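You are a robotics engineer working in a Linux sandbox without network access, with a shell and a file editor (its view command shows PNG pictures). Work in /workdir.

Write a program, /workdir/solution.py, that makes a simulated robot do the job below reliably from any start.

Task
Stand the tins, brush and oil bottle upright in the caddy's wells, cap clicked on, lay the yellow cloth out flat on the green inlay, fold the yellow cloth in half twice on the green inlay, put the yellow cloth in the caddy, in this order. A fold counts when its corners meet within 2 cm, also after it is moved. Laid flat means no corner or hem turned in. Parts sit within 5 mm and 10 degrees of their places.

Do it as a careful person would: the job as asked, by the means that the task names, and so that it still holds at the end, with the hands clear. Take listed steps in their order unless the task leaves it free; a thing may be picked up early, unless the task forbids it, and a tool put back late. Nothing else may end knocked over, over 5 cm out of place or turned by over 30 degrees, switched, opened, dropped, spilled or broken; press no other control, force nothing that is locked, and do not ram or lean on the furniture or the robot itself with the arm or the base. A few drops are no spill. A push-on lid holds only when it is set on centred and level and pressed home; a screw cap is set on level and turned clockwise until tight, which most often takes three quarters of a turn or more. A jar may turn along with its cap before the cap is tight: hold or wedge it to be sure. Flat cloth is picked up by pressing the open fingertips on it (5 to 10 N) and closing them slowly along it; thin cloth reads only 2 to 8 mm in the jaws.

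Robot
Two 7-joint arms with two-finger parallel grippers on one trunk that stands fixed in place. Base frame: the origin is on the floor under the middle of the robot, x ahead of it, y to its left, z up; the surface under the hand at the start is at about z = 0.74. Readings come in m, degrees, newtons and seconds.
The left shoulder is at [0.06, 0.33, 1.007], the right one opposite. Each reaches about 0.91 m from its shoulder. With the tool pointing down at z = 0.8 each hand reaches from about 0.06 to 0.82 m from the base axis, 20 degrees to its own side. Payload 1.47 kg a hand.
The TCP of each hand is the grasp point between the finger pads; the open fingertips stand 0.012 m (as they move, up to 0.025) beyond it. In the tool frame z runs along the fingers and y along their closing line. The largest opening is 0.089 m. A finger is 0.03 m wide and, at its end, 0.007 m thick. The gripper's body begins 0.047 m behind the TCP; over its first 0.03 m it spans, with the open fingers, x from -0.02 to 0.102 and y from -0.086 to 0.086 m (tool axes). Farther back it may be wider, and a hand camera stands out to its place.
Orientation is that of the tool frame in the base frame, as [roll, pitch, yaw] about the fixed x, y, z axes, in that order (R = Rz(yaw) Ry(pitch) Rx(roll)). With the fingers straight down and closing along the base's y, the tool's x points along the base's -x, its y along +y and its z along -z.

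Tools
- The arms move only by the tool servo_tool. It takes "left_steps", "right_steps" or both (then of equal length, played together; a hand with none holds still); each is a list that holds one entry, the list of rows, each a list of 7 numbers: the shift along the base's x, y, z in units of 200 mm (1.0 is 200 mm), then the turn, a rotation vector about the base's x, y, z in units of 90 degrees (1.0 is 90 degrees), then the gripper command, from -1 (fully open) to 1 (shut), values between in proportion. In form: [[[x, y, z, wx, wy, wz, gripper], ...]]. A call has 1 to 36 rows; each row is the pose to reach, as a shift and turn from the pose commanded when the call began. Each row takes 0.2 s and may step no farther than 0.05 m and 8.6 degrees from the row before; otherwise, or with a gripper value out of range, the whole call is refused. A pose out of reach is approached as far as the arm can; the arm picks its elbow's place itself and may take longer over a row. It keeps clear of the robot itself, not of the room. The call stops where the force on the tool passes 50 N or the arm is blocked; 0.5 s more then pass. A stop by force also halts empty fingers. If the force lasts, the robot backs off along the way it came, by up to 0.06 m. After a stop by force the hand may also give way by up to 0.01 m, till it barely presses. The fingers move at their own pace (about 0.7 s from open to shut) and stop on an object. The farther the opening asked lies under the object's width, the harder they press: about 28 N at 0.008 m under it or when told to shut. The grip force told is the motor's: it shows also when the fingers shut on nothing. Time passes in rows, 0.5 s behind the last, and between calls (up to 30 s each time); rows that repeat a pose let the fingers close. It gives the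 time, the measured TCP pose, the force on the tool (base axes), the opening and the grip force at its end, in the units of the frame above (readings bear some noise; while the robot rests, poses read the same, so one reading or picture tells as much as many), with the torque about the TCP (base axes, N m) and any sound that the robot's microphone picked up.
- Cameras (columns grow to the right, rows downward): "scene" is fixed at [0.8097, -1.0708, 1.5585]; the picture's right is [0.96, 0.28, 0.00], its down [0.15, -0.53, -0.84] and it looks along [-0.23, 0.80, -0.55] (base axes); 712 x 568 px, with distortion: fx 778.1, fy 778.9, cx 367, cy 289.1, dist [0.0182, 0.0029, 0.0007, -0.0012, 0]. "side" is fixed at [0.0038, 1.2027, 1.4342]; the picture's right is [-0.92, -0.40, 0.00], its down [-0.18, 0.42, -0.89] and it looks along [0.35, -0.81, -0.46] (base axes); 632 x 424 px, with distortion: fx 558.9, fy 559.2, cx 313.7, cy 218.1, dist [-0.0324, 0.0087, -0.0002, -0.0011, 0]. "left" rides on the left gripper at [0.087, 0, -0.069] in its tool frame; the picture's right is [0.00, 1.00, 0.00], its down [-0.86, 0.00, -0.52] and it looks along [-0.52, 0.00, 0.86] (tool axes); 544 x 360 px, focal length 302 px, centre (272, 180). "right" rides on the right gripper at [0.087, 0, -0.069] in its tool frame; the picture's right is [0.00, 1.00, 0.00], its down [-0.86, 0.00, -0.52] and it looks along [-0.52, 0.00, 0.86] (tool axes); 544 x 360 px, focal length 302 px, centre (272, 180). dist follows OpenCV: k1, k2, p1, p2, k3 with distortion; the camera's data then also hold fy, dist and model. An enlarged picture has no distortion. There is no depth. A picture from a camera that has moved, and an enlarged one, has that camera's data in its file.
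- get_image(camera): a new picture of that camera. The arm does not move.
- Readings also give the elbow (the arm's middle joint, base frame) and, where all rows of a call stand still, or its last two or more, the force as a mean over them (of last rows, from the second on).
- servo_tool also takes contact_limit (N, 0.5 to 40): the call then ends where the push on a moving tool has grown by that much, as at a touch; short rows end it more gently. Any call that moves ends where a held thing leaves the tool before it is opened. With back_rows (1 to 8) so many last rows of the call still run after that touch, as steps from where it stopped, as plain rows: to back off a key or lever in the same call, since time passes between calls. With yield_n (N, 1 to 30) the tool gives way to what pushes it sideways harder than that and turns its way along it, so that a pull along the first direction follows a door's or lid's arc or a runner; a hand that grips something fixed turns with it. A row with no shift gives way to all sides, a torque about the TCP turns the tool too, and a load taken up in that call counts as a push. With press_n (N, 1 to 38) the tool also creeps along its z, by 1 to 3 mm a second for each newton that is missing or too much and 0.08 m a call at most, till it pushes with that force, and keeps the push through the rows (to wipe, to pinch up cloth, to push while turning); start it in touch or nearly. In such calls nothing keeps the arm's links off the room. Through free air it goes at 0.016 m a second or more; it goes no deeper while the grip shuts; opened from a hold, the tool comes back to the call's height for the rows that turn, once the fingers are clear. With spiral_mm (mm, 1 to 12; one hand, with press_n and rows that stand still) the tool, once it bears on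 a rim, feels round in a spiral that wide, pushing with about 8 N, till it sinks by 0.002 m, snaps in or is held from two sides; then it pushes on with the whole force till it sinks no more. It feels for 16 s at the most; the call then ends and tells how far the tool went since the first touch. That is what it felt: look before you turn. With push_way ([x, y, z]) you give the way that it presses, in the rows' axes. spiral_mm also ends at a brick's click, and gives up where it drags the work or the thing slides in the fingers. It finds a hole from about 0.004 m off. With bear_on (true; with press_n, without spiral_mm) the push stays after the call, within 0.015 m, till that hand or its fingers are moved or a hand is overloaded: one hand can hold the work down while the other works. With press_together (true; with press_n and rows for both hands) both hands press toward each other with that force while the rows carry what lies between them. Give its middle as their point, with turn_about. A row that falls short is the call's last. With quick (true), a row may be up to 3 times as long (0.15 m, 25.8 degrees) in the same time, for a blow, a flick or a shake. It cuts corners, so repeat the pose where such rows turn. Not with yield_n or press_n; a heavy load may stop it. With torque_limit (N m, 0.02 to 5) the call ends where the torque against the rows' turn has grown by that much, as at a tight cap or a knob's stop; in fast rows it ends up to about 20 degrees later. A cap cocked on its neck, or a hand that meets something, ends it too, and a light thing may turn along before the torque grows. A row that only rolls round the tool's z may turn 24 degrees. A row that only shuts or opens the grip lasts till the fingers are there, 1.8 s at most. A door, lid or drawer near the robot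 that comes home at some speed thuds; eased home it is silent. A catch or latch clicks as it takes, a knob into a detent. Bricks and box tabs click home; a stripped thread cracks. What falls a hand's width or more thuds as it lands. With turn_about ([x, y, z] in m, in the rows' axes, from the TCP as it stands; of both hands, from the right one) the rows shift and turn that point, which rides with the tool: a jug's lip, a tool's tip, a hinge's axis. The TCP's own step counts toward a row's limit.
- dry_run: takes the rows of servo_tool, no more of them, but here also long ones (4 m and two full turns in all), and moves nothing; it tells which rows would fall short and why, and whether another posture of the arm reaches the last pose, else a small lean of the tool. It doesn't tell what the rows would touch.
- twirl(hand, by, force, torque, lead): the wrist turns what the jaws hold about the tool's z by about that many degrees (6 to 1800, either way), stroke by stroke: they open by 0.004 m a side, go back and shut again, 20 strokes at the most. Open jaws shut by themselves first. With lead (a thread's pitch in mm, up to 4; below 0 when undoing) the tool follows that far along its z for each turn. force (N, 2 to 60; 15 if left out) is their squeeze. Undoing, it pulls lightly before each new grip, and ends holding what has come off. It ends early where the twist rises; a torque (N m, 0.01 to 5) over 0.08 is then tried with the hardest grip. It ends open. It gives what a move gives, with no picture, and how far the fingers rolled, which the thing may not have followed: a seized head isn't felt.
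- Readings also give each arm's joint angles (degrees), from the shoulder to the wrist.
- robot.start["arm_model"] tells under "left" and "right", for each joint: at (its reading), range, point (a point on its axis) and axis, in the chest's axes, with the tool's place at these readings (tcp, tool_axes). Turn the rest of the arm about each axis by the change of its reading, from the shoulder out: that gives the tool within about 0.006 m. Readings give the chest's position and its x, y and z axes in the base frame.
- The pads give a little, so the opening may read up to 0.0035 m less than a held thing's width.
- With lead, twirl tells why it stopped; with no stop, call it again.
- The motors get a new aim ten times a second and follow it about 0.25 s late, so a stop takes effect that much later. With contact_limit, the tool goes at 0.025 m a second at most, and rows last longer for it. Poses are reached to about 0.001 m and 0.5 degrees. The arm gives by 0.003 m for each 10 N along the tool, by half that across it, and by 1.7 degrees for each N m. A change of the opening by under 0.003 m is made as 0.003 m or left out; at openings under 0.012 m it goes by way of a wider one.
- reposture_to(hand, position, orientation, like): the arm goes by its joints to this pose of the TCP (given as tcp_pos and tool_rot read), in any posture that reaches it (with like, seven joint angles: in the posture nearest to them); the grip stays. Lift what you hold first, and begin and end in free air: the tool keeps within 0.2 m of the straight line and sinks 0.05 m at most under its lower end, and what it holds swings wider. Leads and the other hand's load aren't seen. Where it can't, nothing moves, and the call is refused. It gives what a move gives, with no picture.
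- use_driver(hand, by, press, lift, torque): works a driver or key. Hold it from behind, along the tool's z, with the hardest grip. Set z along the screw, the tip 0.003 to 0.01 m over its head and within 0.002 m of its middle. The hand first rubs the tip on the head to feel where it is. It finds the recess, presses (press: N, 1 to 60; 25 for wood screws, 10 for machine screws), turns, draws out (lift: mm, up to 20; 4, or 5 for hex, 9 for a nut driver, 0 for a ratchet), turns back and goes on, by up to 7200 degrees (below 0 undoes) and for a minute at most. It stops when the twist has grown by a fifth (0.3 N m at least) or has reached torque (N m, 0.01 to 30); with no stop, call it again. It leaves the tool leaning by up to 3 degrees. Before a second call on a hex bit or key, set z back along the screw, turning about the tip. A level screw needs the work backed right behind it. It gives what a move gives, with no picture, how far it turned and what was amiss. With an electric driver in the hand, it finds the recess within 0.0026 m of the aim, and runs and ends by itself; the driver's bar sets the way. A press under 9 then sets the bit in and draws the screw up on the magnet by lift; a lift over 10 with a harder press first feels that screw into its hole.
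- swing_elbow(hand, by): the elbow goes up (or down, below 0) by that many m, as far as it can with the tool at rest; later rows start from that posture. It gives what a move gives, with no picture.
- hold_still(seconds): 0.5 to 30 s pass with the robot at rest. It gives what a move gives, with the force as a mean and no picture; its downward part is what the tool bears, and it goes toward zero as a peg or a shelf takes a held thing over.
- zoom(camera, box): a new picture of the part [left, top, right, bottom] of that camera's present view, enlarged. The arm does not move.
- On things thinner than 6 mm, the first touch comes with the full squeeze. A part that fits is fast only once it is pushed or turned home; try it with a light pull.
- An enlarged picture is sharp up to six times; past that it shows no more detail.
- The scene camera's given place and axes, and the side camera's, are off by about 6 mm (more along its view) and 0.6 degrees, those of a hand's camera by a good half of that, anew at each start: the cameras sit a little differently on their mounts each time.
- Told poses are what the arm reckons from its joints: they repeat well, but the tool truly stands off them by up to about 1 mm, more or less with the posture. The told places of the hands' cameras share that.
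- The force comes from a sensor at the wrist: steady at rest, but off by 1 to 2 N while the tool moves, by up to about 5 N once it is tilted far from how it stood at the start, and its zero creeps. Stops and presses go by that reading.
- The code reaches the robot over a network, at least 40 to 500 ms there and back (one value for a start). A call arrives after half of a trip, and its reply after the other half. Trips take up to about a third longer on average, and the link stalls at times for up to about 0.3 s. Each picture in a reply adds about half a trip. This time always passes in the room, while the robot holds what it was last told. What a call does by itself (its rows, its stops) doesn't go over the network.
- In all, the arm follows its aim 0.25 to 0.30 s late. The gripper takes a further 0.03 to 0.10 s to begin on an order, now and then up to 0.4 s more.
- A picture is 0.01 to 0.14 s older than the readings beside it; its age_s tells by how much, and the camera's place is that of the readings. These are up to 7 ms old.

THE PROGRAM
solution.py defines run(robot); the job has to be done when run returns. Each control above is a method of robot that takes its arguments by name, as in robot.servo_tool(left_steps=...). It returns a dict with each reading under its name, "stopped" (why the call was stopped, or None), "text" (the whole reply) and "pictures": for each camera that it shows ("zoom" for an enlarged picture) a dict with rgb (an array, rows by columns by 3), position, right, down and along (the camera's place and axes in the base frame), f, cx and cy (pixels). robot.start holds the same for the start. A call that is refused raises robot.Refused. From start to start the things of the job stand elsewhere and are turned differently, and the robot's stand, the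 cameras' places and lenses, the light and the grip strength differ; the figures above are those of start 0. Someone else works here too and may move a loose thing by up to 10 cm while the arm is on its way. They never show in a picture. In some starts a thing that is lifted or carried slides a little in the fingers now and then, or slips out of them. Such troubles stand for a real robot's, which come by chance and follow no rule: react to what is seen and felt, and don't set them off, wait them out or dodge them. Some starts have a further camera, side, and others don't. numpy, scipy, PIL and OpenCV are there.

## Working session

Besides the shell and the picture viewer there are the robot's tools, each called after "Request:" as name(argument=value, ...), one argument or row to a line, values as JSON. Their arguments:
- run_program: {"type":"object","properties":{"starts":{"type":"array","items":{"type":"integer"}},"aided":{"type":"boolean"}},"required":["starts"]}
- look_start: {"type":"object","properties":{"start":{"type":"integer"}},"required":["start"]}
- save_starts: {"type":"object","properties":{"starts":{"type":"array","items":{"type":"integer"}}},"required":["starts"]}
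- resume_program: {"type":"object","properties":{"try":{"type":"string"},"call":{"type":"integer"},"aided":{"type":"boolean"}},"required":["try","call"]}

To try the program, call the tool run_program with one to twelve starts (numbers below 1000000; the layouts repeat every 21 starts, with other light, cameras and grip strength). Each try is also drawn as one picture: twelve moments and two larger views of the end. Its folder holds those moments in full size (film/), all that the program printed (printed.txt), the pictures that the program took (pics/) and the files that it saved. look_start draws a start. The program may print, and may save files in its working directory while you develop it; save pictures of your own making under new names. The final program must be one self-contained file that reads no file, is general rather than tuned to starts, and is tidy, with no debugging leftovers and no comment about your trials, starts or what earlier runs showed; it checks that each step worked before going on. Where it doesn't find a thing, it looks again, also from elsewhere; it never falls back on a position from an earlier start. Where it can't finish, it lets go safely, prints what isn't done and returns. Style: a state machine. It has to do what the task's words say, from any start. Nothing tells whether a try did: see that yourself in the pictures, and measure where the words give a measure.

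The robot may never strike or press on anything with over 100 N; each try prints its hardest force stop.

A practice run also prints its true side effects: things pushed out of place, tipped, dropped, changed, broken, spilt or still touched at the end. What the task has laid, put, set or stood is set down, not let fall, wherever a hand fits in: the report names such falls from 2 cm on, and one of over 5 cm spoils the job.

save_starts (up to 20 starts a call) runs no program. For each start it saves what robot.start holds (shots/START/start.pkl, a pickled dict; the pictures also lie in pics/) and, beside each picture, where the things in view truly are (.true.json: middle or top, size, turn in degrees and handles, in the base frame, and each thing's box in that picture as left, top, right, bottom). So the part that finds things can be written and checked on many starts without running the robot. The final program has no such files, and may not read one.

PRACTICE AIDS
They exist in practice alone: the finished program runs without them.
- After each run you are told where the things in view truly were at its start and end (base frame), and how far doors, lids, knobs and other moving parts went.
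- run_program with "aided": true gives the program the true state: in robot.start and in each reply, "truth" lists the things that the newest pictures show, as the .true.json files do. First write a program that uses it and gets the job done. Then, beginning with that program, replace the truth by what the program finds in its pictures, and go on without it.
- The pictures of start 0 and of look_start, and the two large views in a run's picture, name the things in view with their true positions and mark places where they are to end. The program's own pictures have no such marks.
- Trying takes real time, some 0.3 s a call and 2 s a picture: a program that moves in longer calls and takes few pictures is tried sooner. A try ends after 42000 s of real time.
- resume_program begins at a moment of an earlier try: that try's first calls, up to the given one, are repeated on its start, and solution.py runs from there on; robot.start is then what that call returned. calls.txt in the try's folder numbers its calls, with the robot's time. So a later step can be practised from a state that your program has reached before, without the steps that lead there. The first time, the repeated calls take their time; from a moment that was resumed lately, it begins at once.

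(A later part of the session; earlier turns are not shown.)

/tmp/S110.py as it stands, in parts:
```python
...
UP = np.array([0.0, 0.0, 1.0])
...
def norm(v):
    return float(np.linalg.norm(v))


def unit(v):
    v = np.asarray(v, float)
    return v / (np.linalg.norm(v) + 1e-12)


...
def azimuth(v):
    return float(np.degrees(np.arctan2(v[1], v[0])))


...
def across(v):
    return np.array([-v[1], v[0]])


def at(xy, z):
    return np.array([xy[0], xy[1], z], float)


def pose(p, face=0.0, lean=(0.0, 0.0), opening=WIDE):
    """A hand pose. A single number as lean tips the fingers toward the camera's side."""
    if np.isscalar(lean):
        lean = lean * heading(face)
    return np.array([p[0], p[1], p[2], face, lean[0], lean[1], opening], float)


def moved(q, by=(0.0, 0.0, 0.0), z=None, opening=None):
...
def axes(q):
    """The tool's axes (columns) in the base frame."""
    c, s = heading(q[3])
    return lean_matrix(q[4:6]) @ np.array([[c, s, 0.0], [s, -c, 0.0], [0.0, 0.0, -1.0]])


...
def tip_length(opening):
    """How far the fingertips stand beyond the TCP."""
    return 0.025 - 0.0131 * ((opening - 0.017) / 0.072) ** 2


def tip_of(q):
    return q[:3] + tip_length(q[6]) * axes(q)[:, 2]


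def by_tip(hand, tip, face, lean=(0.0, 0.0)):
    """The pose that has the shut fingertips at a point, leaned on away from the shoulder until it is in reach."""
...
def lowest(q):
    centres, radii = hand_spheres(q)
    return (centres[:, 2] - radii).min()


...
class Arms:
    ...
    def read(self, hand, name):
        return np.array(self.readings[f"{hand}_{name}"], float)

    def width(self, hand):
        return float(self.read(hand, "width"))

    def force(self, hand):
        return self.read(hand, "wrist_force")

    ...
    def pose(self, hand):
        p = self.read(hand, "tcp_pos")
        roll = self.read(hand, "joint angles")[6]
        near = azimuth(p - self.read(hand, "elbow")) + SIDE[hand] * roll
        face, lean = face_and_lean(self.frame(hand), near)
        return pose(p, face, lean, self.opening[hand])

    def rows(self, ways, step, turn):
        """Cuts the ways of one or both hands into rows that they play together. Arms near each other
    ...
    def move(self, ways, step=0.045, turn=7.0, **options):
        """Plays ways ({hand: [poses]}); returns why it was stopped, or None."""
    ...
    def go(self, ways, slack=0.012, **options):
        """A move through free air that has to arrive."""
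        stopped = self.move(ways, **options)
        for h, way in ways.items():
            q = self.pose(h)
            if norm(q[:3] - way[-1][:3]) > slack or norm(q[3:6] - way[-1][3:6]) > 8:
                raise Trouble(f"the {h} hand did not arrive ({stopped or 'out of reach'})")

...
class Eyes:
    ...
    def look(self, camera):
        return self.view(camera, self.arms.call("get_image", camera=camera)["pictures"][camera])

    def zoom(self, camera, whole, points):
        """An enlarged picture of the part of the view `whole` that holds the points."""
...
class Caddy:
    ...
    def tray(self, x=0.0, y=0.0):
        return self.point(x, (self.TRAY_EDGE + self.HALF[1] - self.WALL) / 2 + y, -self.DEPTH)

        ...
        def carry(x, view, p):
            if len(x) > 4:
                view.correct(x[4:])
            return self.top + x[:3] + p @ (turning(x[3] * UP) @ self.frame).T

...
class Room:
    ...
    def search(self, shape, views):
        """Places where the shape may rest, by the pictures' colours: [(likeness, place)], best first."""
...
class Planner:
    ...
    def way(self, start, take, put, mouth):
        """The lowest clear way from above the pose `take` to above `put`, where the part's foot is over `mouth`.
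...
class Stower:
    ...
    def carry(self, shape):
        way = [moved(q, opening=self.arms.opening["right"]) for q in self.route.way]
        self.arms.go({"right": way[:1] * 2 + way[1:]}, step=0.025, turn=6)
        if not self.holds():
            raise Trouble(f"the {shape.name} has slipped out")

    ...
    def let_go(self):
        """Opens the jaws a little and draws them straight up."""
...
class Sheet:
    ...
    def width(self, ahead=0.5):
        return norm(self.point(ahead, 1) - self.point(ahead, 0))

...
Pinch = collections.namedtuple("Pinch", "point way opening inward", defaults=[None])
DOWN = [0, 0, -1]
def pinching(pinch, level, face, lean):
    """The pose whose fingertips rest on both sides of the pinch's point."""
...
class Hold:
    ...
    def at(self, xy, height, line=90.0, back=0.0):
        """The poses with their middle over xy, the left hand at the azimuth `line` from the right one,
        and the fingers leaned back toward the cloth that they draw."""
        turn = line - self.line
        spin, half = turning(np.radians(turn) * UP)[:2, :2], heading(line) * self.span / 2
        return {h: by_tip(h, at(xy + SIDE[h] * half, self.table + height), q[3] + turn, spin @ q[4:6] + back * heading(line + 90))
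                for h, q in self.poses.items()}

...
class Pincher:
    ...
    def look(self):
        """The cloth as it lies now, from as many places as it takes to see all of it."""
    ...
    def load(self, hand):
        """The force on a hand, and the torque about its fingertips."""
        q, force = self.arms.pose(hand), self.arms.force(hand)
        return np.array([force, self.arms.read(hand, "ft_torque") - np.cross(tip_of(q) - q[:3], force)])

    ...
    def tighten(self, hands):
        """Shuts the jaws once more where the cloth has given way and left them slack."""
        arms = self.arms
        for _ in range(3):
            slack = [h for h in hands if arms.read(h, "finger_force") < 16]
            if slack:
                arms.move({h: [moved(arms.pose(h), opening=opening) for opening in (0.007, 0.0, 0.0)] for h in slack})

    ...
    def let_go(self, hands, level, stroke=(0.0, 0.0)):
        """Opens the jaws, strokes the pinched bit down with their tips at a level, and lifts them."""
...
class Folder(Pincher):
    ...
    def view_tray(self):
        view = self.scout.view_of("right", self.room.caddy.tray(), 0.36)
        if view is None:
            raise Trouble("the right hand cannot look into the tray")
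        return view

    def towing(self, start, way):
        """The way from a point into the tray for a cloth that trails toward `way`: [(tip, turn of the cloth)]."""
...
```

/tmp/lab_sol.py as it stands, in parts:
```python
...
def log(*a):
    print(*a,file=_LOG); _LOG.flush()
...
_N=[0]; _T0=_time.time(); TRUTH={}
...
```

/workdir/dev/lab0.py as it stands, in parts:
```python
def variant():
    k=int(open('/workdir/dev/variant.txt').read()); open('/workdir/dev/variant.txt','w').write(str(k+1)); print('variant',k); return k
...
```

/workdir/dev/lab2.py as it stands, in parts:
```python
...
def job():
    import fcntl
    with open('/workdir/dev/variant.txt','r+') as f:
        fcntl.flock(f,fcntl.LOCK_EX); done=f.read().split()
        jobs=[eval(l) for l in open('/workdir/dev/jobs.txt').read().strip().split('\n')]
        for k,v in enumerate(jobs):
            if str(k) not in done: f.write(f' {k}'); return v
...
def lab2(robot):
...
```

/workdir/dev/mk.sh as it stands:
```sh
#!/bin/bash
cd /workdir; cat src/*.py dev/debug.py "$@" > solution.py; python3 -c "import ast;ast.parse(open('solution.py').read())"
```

```bash
cd /workdir; cat > dev/m33.py <<'E'
def rel(F,tag):
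    c=np.array(TRUTH['yellow cloth']['own_corners'])*1000; d=np.linalg.norm(c[:,None]-c[None],axis=2); m=c[:,:2].mean(0); c[:,:2]-=m; c[:,2]-=741
    log('RES',tag,c.round().astype(int).tolist(),'max',round(d.max()),'w',F.arms.width('right'),'g',F.arms.read('right','finger_force'),'mean',m.round())
def sh(F,tag,size=0.04,hand=True):
    p=tip_of(F.arms.pose('right'))+0.01*UP
    V=F.eyes.look('scene'); Z=F.eyes.zoom('scene',V,p+size*np.vstack([np.eye(3),-np.eye(3)])); im=cv2.resize(Z.rgb[...,::-1],(400,319))
    R=F.eyes.look('right'); im=np.vstack([im,cv2.resize(R.rgb[150:,152:392,::-1],(400,350))])
    cv2.putText(im,tag,(5,20),0,0.7,(255,255,255),2); cv2.imwrite(f's{_N[0]:03d}_{tag}.png',im); rel(F,tag)
def about_inner(p,way,opening,lean=0.0,dz=0.0,dx=0.0):
    "pose with the inner fingertip where it is in p; lean>0 raises the outer fingertip"
    s=np.sign(axes(p)[:2,1]@way); inner=tip_of(p)+s*axes(p)[:,1]*(p[6]/2+0.0035)
    r=pose(p,p[3],p[4:6]-lean*way,opening)
    r[:3]=inner+at(dx*way,dz)-s*axes(r)[:,1]*(opening/2+0.0035)-tip_length(opening)*axes(r)[:,2]
    return r
def finish_tow(F,spine,way,q,v):
    path=F.towing(spine+0.035*way,way)
    st=[{'right':by_tip('right',tip,q[3]+turn,(1-k/len(path))*q[4:6])} for k,(tip,turn) in enumerate(path)]
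    if v.get('pics'):
        F.carry(st[:5],step=0.02); sh(F,'tow5'); F.carry(st[5:14],step=0.02); sh(F,'tow14',0.07); st=st[14:]
    F.carry(st,step=0.02); F.eyes.look('scene'); rel(F,'laid')
    if v.get('free'):
        F.let_go(['right'],F.room.caddy.tray()[2]+0.01); V=F.view_tray(); cv2.imwrite('s999_tray.png',cv2.resize(V.rgb[...,::-1],(1011,669))); rel(F,'free')
def run(robot):
    v,J,A,F=lab2(robot); h='right'; p=A.pose(h); way=unit(axes(p)[:2,1]); way=way*-np.sign(way[0])
    spine=tip_of(p)[:2]-0.0125*way+v.get('along',0)*across(way); depth,out=v.get('depth',0.035),v.get('out',0.01)
    q=pinching(Pinch(spine+(depth-out)/2*way,azimuth(way),depth+out),F.room.table,p[3],0)
    q=about_inner(q,way,q[6],v.get('lean0',-4),0.002)
    A.go({h:[moved(q,0.02*UP)]}); rel(F,'before')
    globals()[v.get('how','sweep')](F,q,way,v)
    finish_tow(F,spine,way,A.pose(h),v)
def quick_press(F,q,force):
    A=F.arms; h='right'; A.go({h:[moved(q,0.013*UP)]},step=0.012); reading=float(np.clip(force+A.force(h)[2],2,30)); idle=F.load(h)
    A.move({h:[moved(q,0.004*UP)]}); A.move({h:[A.pose(h)]*6},press_n=reading,push_way=DOWN)
    push,torque=F.load(h)-idle; log('RES press',push.round(1),round(across(torque)@unit(axes(q)[:2,1])/(force*(q[6]/2+0.0035)),2),'tip z',round(1000*(lowest(A.pose(h))-F.room.table),1))
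    return reading
def sweep(F,q,way,v):
    A=F.arms; h='right'; reading=quick_press(F,q,v.get('f',5)); pics=v.get('pics')
    if pics: sh(F,'pressed')
    for o,lean,n in v.get('stages',[(0.014,0,6)]):
        p=A.pose(h); rows=[about_inner(p,way,p[6]+(o-p[6])*s,lean*s) for s in (*np.linspace(0,1,n+1)[1:],1,1)]
        A.move({h:rows},press_n=reading,push_way=DOWN)
        if pics: sh(F,f'o{o*1000:.0f}')
    p=moved(A.pose(h),v.get('up',0.008)*UP); A.move({h:[p,moved(p,opening=0),moved(p,opening=0)]}); log('RES shut',A.width(h),A.read(h,'finger_force'))
    F.tighten([h])
    if pics: sh(F,'shut')
    else: F.eyes.look('scene'); rel(F,'shut')
E
cat > dev/job.sh <<'E'
#!/bin/bash
# job.sh "base dict items" variant...
cd /workdir; b=$1; shift; : > dev/jobs.txt; : > dev/variant.txt; for v in "$@"; do echo "{$b,$v}" >> dev/jobs.txt; done; cat dev/jobs.txt
E
cat > dev/show.py <<'E'
import sys,glob,re,numpy as np
from PIL import Image
ds=sorted(glob.glob('/workdir/runs/*'),key=lambda d:int(d.split('/')[-1].split('_')[0]))[-int(sys.argv[1]):]; rows=[]
for d in ds:
    print('==',d.split('/')[-1])
    for l in open(d+'/log.txt'):
        if re.search('JOB|RES|SLACK|REFUSED|TROUBLE',l): print('  ',l.strip()[:190])
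    t=[np.array(Image.open(f).convert('RGB')) for f in sorted(glob.glob(d+'/s[0-9]*.png'))]
    if t: rows.append(np.hstack(t))
if rows:
    W=max(r.shape[1] for r in rows); im=Image.fromarray(np.vstack([np.pad(r,((0,0),(0,W-r.shape[1]),(0,0))) for r in rows]))
    if im.width>2000: im=im.resize((2000,im.height*2000//im.width))
    im.save('/tmp/m.png')
E
chmod +x dev/job.sh; dev/job.sh "'run':'108_start56','call':456" "'pics':1,'stages':[(0.034,0,2),(0.024,0,2),(0.014,0,2)]"; dev/mk.sh dev/lab2.py dev/m33.py; sed -n 455,457p runs/108_start56/calls.txt
```

```text
{'run':'108_start56','call':456,'pics':1,'stages':[(0.034,0,2),(0.024,0,2),(0.014,0,2)]}
455 760.4 s dry_run
456 765.2 s servo_tool
457 766.2 s servo_tool
```

Request:
resume_program(
  try="108_start56",
  call=456,
  aided=true,
)

```text
start 56: the program ran to its end; ended at 787 s after 33 calls; force stops 0; side effects: polishing cloth is still touched; picture: runs/111_start56/film.png
truly, at the start (base frame, m): polish tin middle [0.397, -0.172, 0.762], turned -141.0 degrees; wax tin middle [0.399, -0.354, 0.762], turned -179.0 degrees; oil bottle middle [0.41, -0.414, 0.782], turned -35.0 degrees; dusting brush middle [0.403, 0.003, 0.748], turned -14.0 degrees; black bottle cap middle [0.346, -0.107, 0.749], turned -164.0 degrees; yellow cloth middle [0.527, 0.049, 0.76], its own corners [[0.459, 0.07, 0.741], [0.447, -0.049, 0.748], [0.57, -0.025, 0.741], [0.535, 0.196, 0.751]], 22% lying open; green inlay top [0.638, 0.227, 0.74], turned -90.0 degrees; caddy top [0.598, -0.238, 0.745], turned -90.0 degrees; caddy middle [0.598, -0.27, 0.753], turned -90.0 degrees; blue t-shirt middle [0.545, 0.382, 0.762], its own corners (two of the hem, then the upper outer ends) [[0.494, 0.359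, 0.743], [0.549, 0.388, 0.742], [0.577, 0.32, 0.741], [0.501, 0.497, 0.741]], the middle of its top edge [0.59, 0.417, 0.742], 22% lying open
truly, at the end (base frame, m): polish tin middle [0.511, -0.371, 0.767], turned -141.0 degrees; wax tin middle [0.58, -0.371, 0.767], turned -178.0 degrees; oil bottle middle [0.642, -0.369, 0.787], turned -34.0 degrees; dusting brush middle [0.697, -0.368, 0.789], turned -74.0 degrees; black bottle cap middle [0.642, -0.369, 0.822], turned 137.0 degrees; yellow cloth middle [0.595, -0.237, 0.75], its own corners [[0.685, -0.154, 0.748], [0.681, -0.155, 0.749], [0.697, -0.178, 0.751], [0.69, -0.166, 0.749]], 26% lying open; green inlay top [0.638, 0.227, 0.74], turned -90.0 degrees; caddy top [0.597, -0.24, 0.745], turned -89.0 degrees; caddy middle [0.597, -0.272, 0.753], turned -89.0 degrees; blue t-shirt middle [0.545, 0.382, 0.762], its own corners (two of the hem, then the upper outer ends) [[0.494, 0.359, 0.743], [0.549, 0.388, 0.742], [0.577, 0.32, 0.741], [0.501, 0.497, 0.741]], the middle of its top edge [0.59, 0.417, 0.742], 22% lying open
```

```bash
cd /workdir; python3 dev/show.py 1; cat /tmp/dead0.txt /tmp/dead1.txt | awk '{print $2,$3}' | sort | uniq -c; cat /tmp/dead0.txt /tmp/dead1.txt | grep BAD | cut -c1-150 | head -40
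```

```text
== 111_start56
   JOB {'run': '108_start56', 'call': 456, 'pics': 1, 'stages': [(0.034, 0, 2), (0.024, 0, 2), (0.014, 0, 2)]}
   RES before [[-3, 0, 2], [-4, -6, 3], [-1, 4, 8], [7, 3, 2]] max 14 w 0.0441 g 0.0 mean [376. 188.]
   RES press [-1.5 -0.8  5. ] 0.18 tip z -0.4
   RES pressed [[-3, 0, 2], [-4, -6, 3], [-1, 4, 8], [7, 3, 2]] max 14 w 0.0445 g 0.4 mean [376. 188.]
   RES o34 [[-3, 0, 2], [-3, -6, 3], [0, 4, 8], [7, 3, 2]] max 13 w 0.0343 g 0.4 mean [378. 188.]
   RES o24 [[-3, 0, 2], [-3, -6, 3], [-1, 4, 7], [7, 3, 2]] max 13 w 0.0218 g 1.0 mean [379. 188.]
   RES o14 [[-4, 0, 2], [-4, -6, 3], [0, 2, 9], [6, 3, 2]] max 13 w 0.0133 g 3.8 mean [374. 188.]
   RES shut 0.0113 22.6
   RES shut [[-4, 0, 2], [-4, -6, 3], [0, 2, 9], [7, 3, 2]] max 14 w 0.0113 g 22.6 mean [370. 188.]
   RES tow5 [[-6, 0, 2], [-7, -6, 3], [10, 2, 11], [4, 2, 3]] max 20 w 0.0113 g 23.1 mean [419. 190.]
   RES tow14 [[-6, 5, 2], [-10, 0, 3], [10, -6, 13], [4, 0, 3]] max 23 w 0.0109 g 22.5 mean [564. 151.]
   RES laid [[-2, 9, 7], [-8, 8, 8], [8, -15, 10], [2, -3, 8]] max 28 w 0.0101 g 21.3 mean [ 688. -163.]
     35 BAD bottle
      7 BAD brush
     23 BAD polish
     30 BAD wax
    210 OK bottle
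    209 OK brush
    243 OK oil
    194 OK polish
    214 OK wax
5 BAD bottle cap caddy [0.698, -0.288] local [-0.103, -0.044, -0.01] [-0.0, -0.0, -1.0] nnnnnnnnn 6
46 BAD bottle cap caddy [0.648, -0.288] local [-0.248, -0.044, -0.015] [-0.0, -0.0, -1.0] unnnnnnnn 5
61 BAD wax tin caddy [0.698, -0.238] local [-0.025, -0.081, 0.022] [-0.0, -0.0, -1.0] nnnnnnnnn 3
75 BAD wax tin caddy [0.698, -0.288] local [-0.16, 0.009, -0.004] [-0.0, -0.0, -1.0] nnnnnnnnn 4
76 BAD bottle cap caddy [0.598, -0.188] local [0.078, -0.078, 0.009] [-0.36, 0.93, 0.0] X 0
101 BAD bottle cap caddy [0.698, -0.238] local [0.025, -0.051, -0.01] [-0.0, -0.0, -1.0] nnnnnnnnn 4
112 BAD polish tin caddy [0.698, -0.188] local [-0.203, 0.015, -0.004] [-0.0, -0.0, -1.0] nnnnnnnnn 6
146 BAD bottle cap caddy [0.698, -0.288] local [-0.12, -0.171, -0.015] [-0.0, -0.0, -1.0] unnnnnnnn 4
171 BAD polish tin caddy [0.648, -0.238] local [-0.191, 0.003, -0.004] [-0.0, -0.0, -1.0] nnnnnnnnn 10
179 BAD bottle cap caddy [0.548, -0.238] local [-0.136, -0.161, -0.015] [-0.0, -0.0, -1.0] unnnnnnnn 6
196 BAD bottle cap caddy [0.648, -0.288] local [-0.169, -0.034, -0.015] [-0.0, -0.0, -1.0] unnnnnnnn 5
212 BAD brush caddy [0.648, -0.238] local [0.212, -0.12, -0.018] [0.33, -0.94, 0.03] nnnnnnnnn 2
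216 BAD bottle cap caddy [0.548, -0.238] local [-0.119, -0.231, -0.015] [-0.0, -0.0, -1.0] unnnnnnnn 5
239 BAD polish tin caddy [0.648, -0.288] local [-0.235, 0.02, -0.004] [-0.0, -0.0, -1.0] nnnnnnnnn 7
243 BAD brush caddy [0.648, -0.288] local [0.108, -0.106, 0.008] [-0.47, 0.88, 0.03] nnnnnnnnn 1
251 BAD brush caddy [0.698, -0.288] local [0.146, -0.139, -0.018] [-0.0, 1.0, 0.03] nnnnnnnnn 2
265 BAD wax tin caddy [0.598, -0.238] local [-0.168, -0.033, -0.004] [-0.0, -0.0, -1.0] nnnnnnnnn 4
304 BAD brush caddy [0.698, -0.188] local [0.077, -0.067, 0.008] [0.25, -0.97, 0.03] nnnnnnnnn 1
324 BAD wax tin caddy [0.698, -0.288] local [-0.217, 0.116, -0.004] [-0.0, -0.0, -1.0] nnnnnnnnn 5
347 BAD wax tin caddy [0.598, -0.288] local [-0.17, -0.02, -0.004] [-0.0, -0.0, -1.0] nnnnnnnnn 4
349 BAD wax tin caddy [0.648, -0.238] local [0.054, -0.094, 0.022] [-0.0, -0.0, -1.0] nnnnnnnnn 2
363 BAD bottle cap caddy [0.698, -0.288] local [0.012, -0.098, 0.011] [-0.0, -0.0, -1.0] unnnnnnnn 5
367 BAD wax tin caddy [0.598, -0.238] local [-0.009, -0.113, 0.022] [-0.0, -0.0, -1.0] nnnnnnnnn 4
368 BAD wax tin caddy [0.548, -0.238] local [-0.033, -0.069, 0.022] [-0.0, -0.0, -1.0] nnnnnnnnl 5
392 BAD wax tin caddy [0.648, -0.288] local [-0.027, -0.098, 0.022] [-0.0, -0.0, -1.0] nnnnnnnnn 4
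406 BAD polish tin caddy [0.548, -0.238] local [-0.249, 0.003, -0.004] [-0.0, -0.0, -1.0] nnnnnnnnn 4
416 BAD polish tin caddy [0.548, -0.288] local [-0.155, 0.043, -0.004] [-0.0, -0.0, -1.0] nnnnnnnnn 6
436 BAD wax tin caddy [0.548, -0.238] local [-0.146, -0.094, -0.004] [-0.0, -0.0, -1.0] nnnnnnnnn 8
438 BAD bottle cap caddy [0.648, -0.288] local [0.016, -0.115, 0.011] [-0.0, -0.0, -1.0] nunnnnnnn 6
466 BAD polish tin caddy [0.648, -0.288] local [-0.26, 0.057, -0.004] [-0.0, -0.0, -1.0] nnnnnnnnn 4
479 BAD wax tin caddy [0.648, -0.188] local [-0.206, -0.083, -0.004] [-0.0, -0.0, -1.0] nnnnnnnnn 6
496 BAD bottle cap caddy [0.598, -0.238] local [-0.246, 0.094, -0.015] [-0.0, -0.0, -1.0] unnnnnnnn 5
506 BAD wax tin caddy [0.648, -0.288] local [-0.199, -0.127, -0.004] [-0.0, -0.0, -1.0] nnnnnnnnn 7
509 BAD wax tin caddy [0.548, -0.238] local [-0.031, -0.092, 0.022] [-0.0, -0.0, -1.0] nnnnnnnnn 5
522 BAD polish tin caddy [0.698, -0.238] local [-0.218, -0.018, -0.004] [-0.0, -0.0, -1.0] nnnnnnnnn 4
531 BAD bottle cap caddy [0.648, -0.288] local [0.089, -0.074, 0.009] [-0.82, 0.57, 0.0] X 0
534 BAD brush caddy [0.648, -0.188] local [0.169, -0.026, -0.018] [0.62, 0.78, 0.03] nnnnnnnnn 1
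537 BAD wax tin caddy [0.648, -0.288] local [-0.179, -0.063, -0.004] [-0.0, -0.0, -1.0] nnnnnnnnn 4
539 BAD polish tin caddy [0.648, -0.288] local [-0.2, 0.02, -0.004] [-0.0, -0.0, -1.0] nnnnnnnnn 11
554 BAD bottle cap caddy [0.698, -0.288] local [0.071, -0.082, 0.009] [-0.35, -0.94, 0.0] X 0
```

View /tmp/m.png

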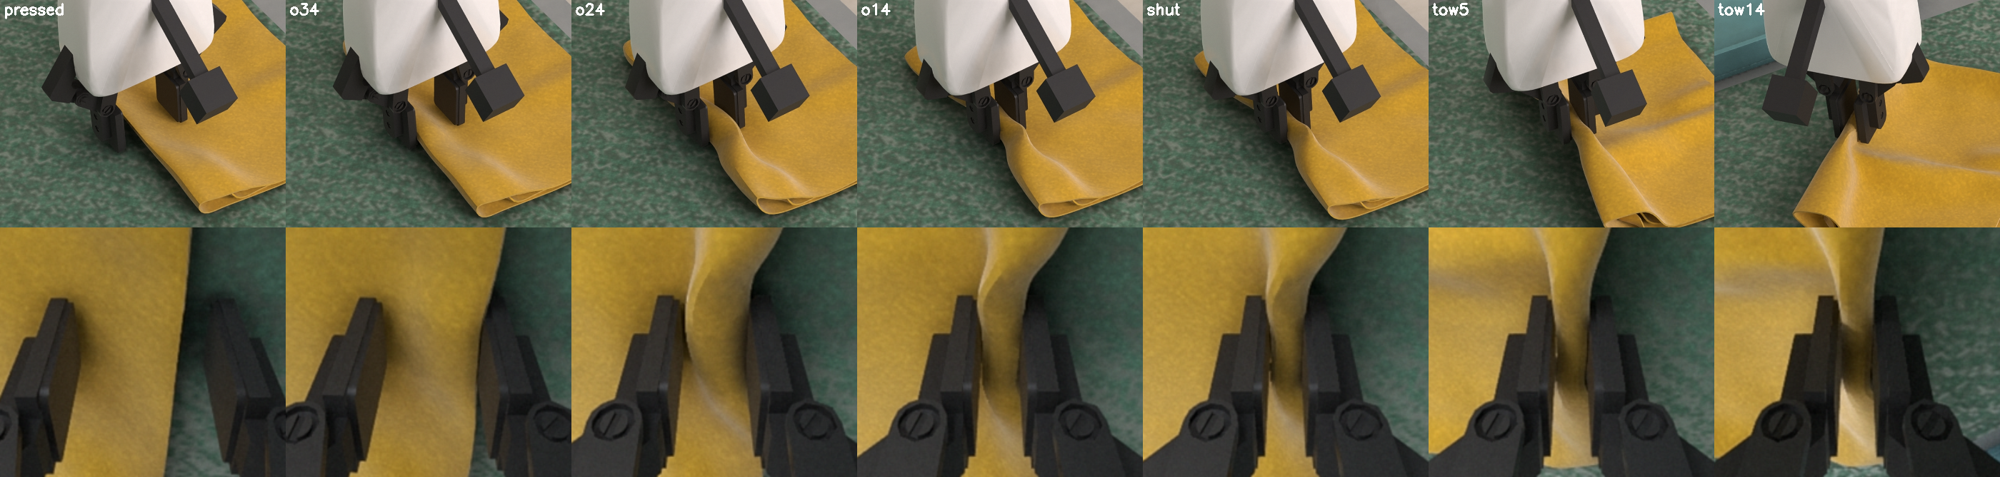

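```bash
cd /workdir; ls; wc -l src/*; cat dev/job.sh; cat dev/mk.sh; cat dev/lab2.py; cat dev/m33.py
```

```text
dev
pics
runs
shots
solution.py
src
start0
   350 src/10_motion.py
   210 src/20_camera.py
    80 src/30_edges.py
   157 src/40_shapes.py
   151 src/50_room.py
   121 src/55_scout.py
   124 src/60_grips.py
   276 src/65_stower.py
   214 src/70_cloth.py
   285 src/75_pincher.py
   383 src/80_folder.py
   243 src/90_job.py
  2594 total
#!/bin/bash
# job.sh "base dict items" variant...
cd /workdir; b=$1; shift; : > dev/jobs.txt; : > dev/variant.txt; for v in "$@"; do echo "{$b,$v}" >> dev/jobs.txt; done; cat dev/jobs.txt
#!/bin/bash
cd /workdir; cat src/*.py dev/debug.py "$@" > solution.py; python3 -c "import ast;ast.parse(open('solution.py').read())"
import re as _re
def job():
    import fcntl
    with open('/workdir/dev/variant.txt','r+') as f:
        fcntl.flock(f,fcntl.LOCK_EX); done=f.read().split()
        jobs=[eval(l) for l in open('/workdir/dev/jobs.txt').read().strip().split('\n')]
        for k,v in enumerate(jobs):
            if str(k) not in done: f.write(f' {k}'); return v
def nums(s): return [float(x) for x in _re.findall(r'-?\d+\.\d*(?:e[-+]?\d+)?',s)]
def setup(run):
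    T=open(f'/workdir/runs/{run}/log.txt').read()
    v=nums(_re.search(r'   inlay (.*)',T).group(1))
    r=nums([l for l in _re.findall(r'   caddy \[[^]]*\][^[]*\[[^]]*\]',T) if not l.endswith('[]')][-1])
    return v[:3],v[3:7],v[7:13],r[5:11]
def fits(v):
    C={int(l.split()[0][1:]):l for l in open(f"/workdir/runs/{v['run']}/log.txt") if l.startswith('#')}
    m=_re.search(r't=([\d.]+)',C[v['call']]); return abs(float(m.group(1))-_START['time_s'])<0.25
def lab2(robot):
    global _START; _START=robot.start
    v=job(); log('JOB',v); inlay,caddy,left,right=setup(v.get('base',v['run']))
    log('   inlay',*inlay,0,caddy[:3],caddy[3],left); log('   caddy',caddy[:3],caddy[3],1.0,right)
    truth0(robot); J=Job(robot); A=J.arms
    J.room.stowed=list(PARTS); J.room.set_caddy(Caddy(caddy[:3],caddy[3])); J.room.table=caddy[2]-0.026
    J.folder.inlay=Inlay(*inlay,np.zeros((0,3))); J.scout.eyes.correction.update(left=np.array(left),right=np.array(right))
    A.opening={h:0.0 if A.width(h)<0.013 and A.read(h,'finger_force')>3 else A.width(h) for h in HANDS}
    return v,J,A,J.folder
def shot(F,tag,p=None,size=0.17):
    V=F.eyes.look('scene'); p=np.mean([tip_of(F.arms.pose(h)) for h in HANDS],0)-0.04*UP if p is None else p
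    Z=F.eyes.zoom('scene',V,p+size*np.vstack([np.eye(3),-np.eye(3)])); cv2.imwrite(f's{_N[0]:03d}_{tag}.png',Z.rgb[...,::-1])
    c=np.array(TRUTH['yellow cloth']['own_corners'])*1000; d=np.linalg.norm(c[:,None]-c[None],axis=2)
    log('   SHOT',tag,(c-c.mean(0)).round().astype(int).tolist(),'max',round(d.max()),'w',[F.arms.width(h) for h in HANDS])
def rel(F,tag):
    c=np.array(TRUTH['yellow cloth']['own_corners'])*1000; d=np.linalg.norm(c[:,None]-c[None],axis=2); m=c[:,:2].mean(0); c[:,:2]-=m; c[:,2]-=741
    log('RES',tag,c.round().astype(int).tolist(),'max',round(d.max()),'w',F.arms.width('right'),'g',F.arms.read('right','finger_force'),'mean',m.round())
def sh(F,tag,size=0.04,hand=True):
    p=tip_of(F.arms.pose('right'))+0.01*UP
    V=F.eyes.look('scene'); Z=F.eyes.zoom('scene',V,p+size*np.vstack([np.eye(3),-np.eye(3)])); im=cv2.resize(Z.rgb[...,::-1],(400,319))
    R=F.eyes.look('right'); im=np.vstack([im,cv2.resize(R.rgb[150:,152:392,::-1],(400,350))])
    cv2.putText(im,tag,(5,20),0,0.7,(255,255,255),2); cv2.imwrite(f's{_N[0]:03d}_{tag}.png',im); rel(F,tag)
def about_inner(p,way,opening,lean=0.0,dz=0.0,dx=0.0):
    "pose with the inner fingertip where it is in p; lean>0 raises the outer fingertip"
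    s=np.sign(axes(p)[:2,1]@way); inner=tip_of(p)+s*axes(p)[:,1]*(p[6]/2+0.0035)
    r=pose(p,p[3],p[4:6]-lean*way,opening)
    r[:3]=inner+at(dx*way,dz)-s*axes(r)[:,1]*(opening/2+0.0035)-tip_length(opening)*axes(r)[:,2]
    return r
def finish_tow(F,spine,way,q,v):
    path=F.towing(spine+0.035*way,way)
    st=[{'right':by_tip('right',tip,q[3]+turn,(1-k/len(path))*q[4:6])} for k,(tip,turn) in enumerate(path)]
    if v.get('pics'):
        F.carry(st[:5],step=0.02); sh(F,'tow5'); F.carry(st[5:14],step=0.02); sh(F,'tow14',0.07); st=st[14:]
    F.carry(st,step=0.02); F.eyes.look('scene'); rel(F,'laid')
    if v.get('free'):
        F.let_go(['right'],F.room.caddy.tray()[2]+0.01); V=F.view_tray(); cv2.imwrite('s999_tray.png',cv2.resize(V.rgb[...,::-1],(1011,669))); rel(F,'free')
def run(robot):
    v,J,A,F=lab2(robot); h='right'; p=A.pose(h); way=unit(axes(p)[:2,1]); way=way*-np.sign(way[0])
    spine=tip_of(p)[:2]-0.0125*way+v.get('along',0)*across(way); depth,out=v.get('depth',0.035),v.get('out',0.01)
    q=pinching(Pinch(spine+(depth-out)/2*way,azimuth(way),depth+out),F.room.table,p[3],0)
    q=about_inner(q,way,q[6],v.get('lean0',-4),0.002)
    A.go({h:[moved(q,0.02*UP)]}); rel(F,'before')
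    globals()[v.get('how','sweep')](F,q,way,v)
    finish_tow(F,spine,way,A.pose(h),v)
def quick_press(F,q,force):
    A=F.arms; h='right'; A.go({h:[moved(q,0.013*UP)]},step=0.012); reading=float(np.clip(force+A.force(h)[2],2,30)); idle=F.load(h)
    A.move({h:[moved(q,0.004*UP)]}); A.move({h:[A.pose(h)]*6},press_n=reading,push_way=DOWN)
    push,torque=F.load(h)-idle; log('RES press',push.round(1),round(across(torque)@unit(axes(q)[:2,1])/(force*(q[6]/2+0.0035)),2),'tip z',round(1000*(lowest(A.pose(h))-F.room.table),1))
    return reading
def sweep(F,q,way,v):
    A=F.arms; h='right'; reading=quick_press(F,q,v.get('f',5)); pics=v.get('pics')
    if pics: sh(F,'pressed')
    for o,lean,n in v.get('stages',[(0.014,0,6)]):
        p=A.pose(h); rows=[about_inner(p,way,p[6]+(o-p[6])*s,lean*s) for s in (*np.linspace(0,1,n+1)[1:],1,1)]
        A.move({h:rows},press_n=reading,push_way=DOWN)
        if pics: sh(F,f'o{o*1000:.0f}')
    p=moved(A.pose(h),v.get('up',0.008)*UP); A.move({h:[p,moved(p,opening=0),moved(p,opening=0)]}); log('RES shut',A.width(h),A.read(h,'finger_force'))
    F.tighten([h])
    if pics: sh(F,'shut')
    else: F.eyes.look('scene'); rel(F,'shut')
```

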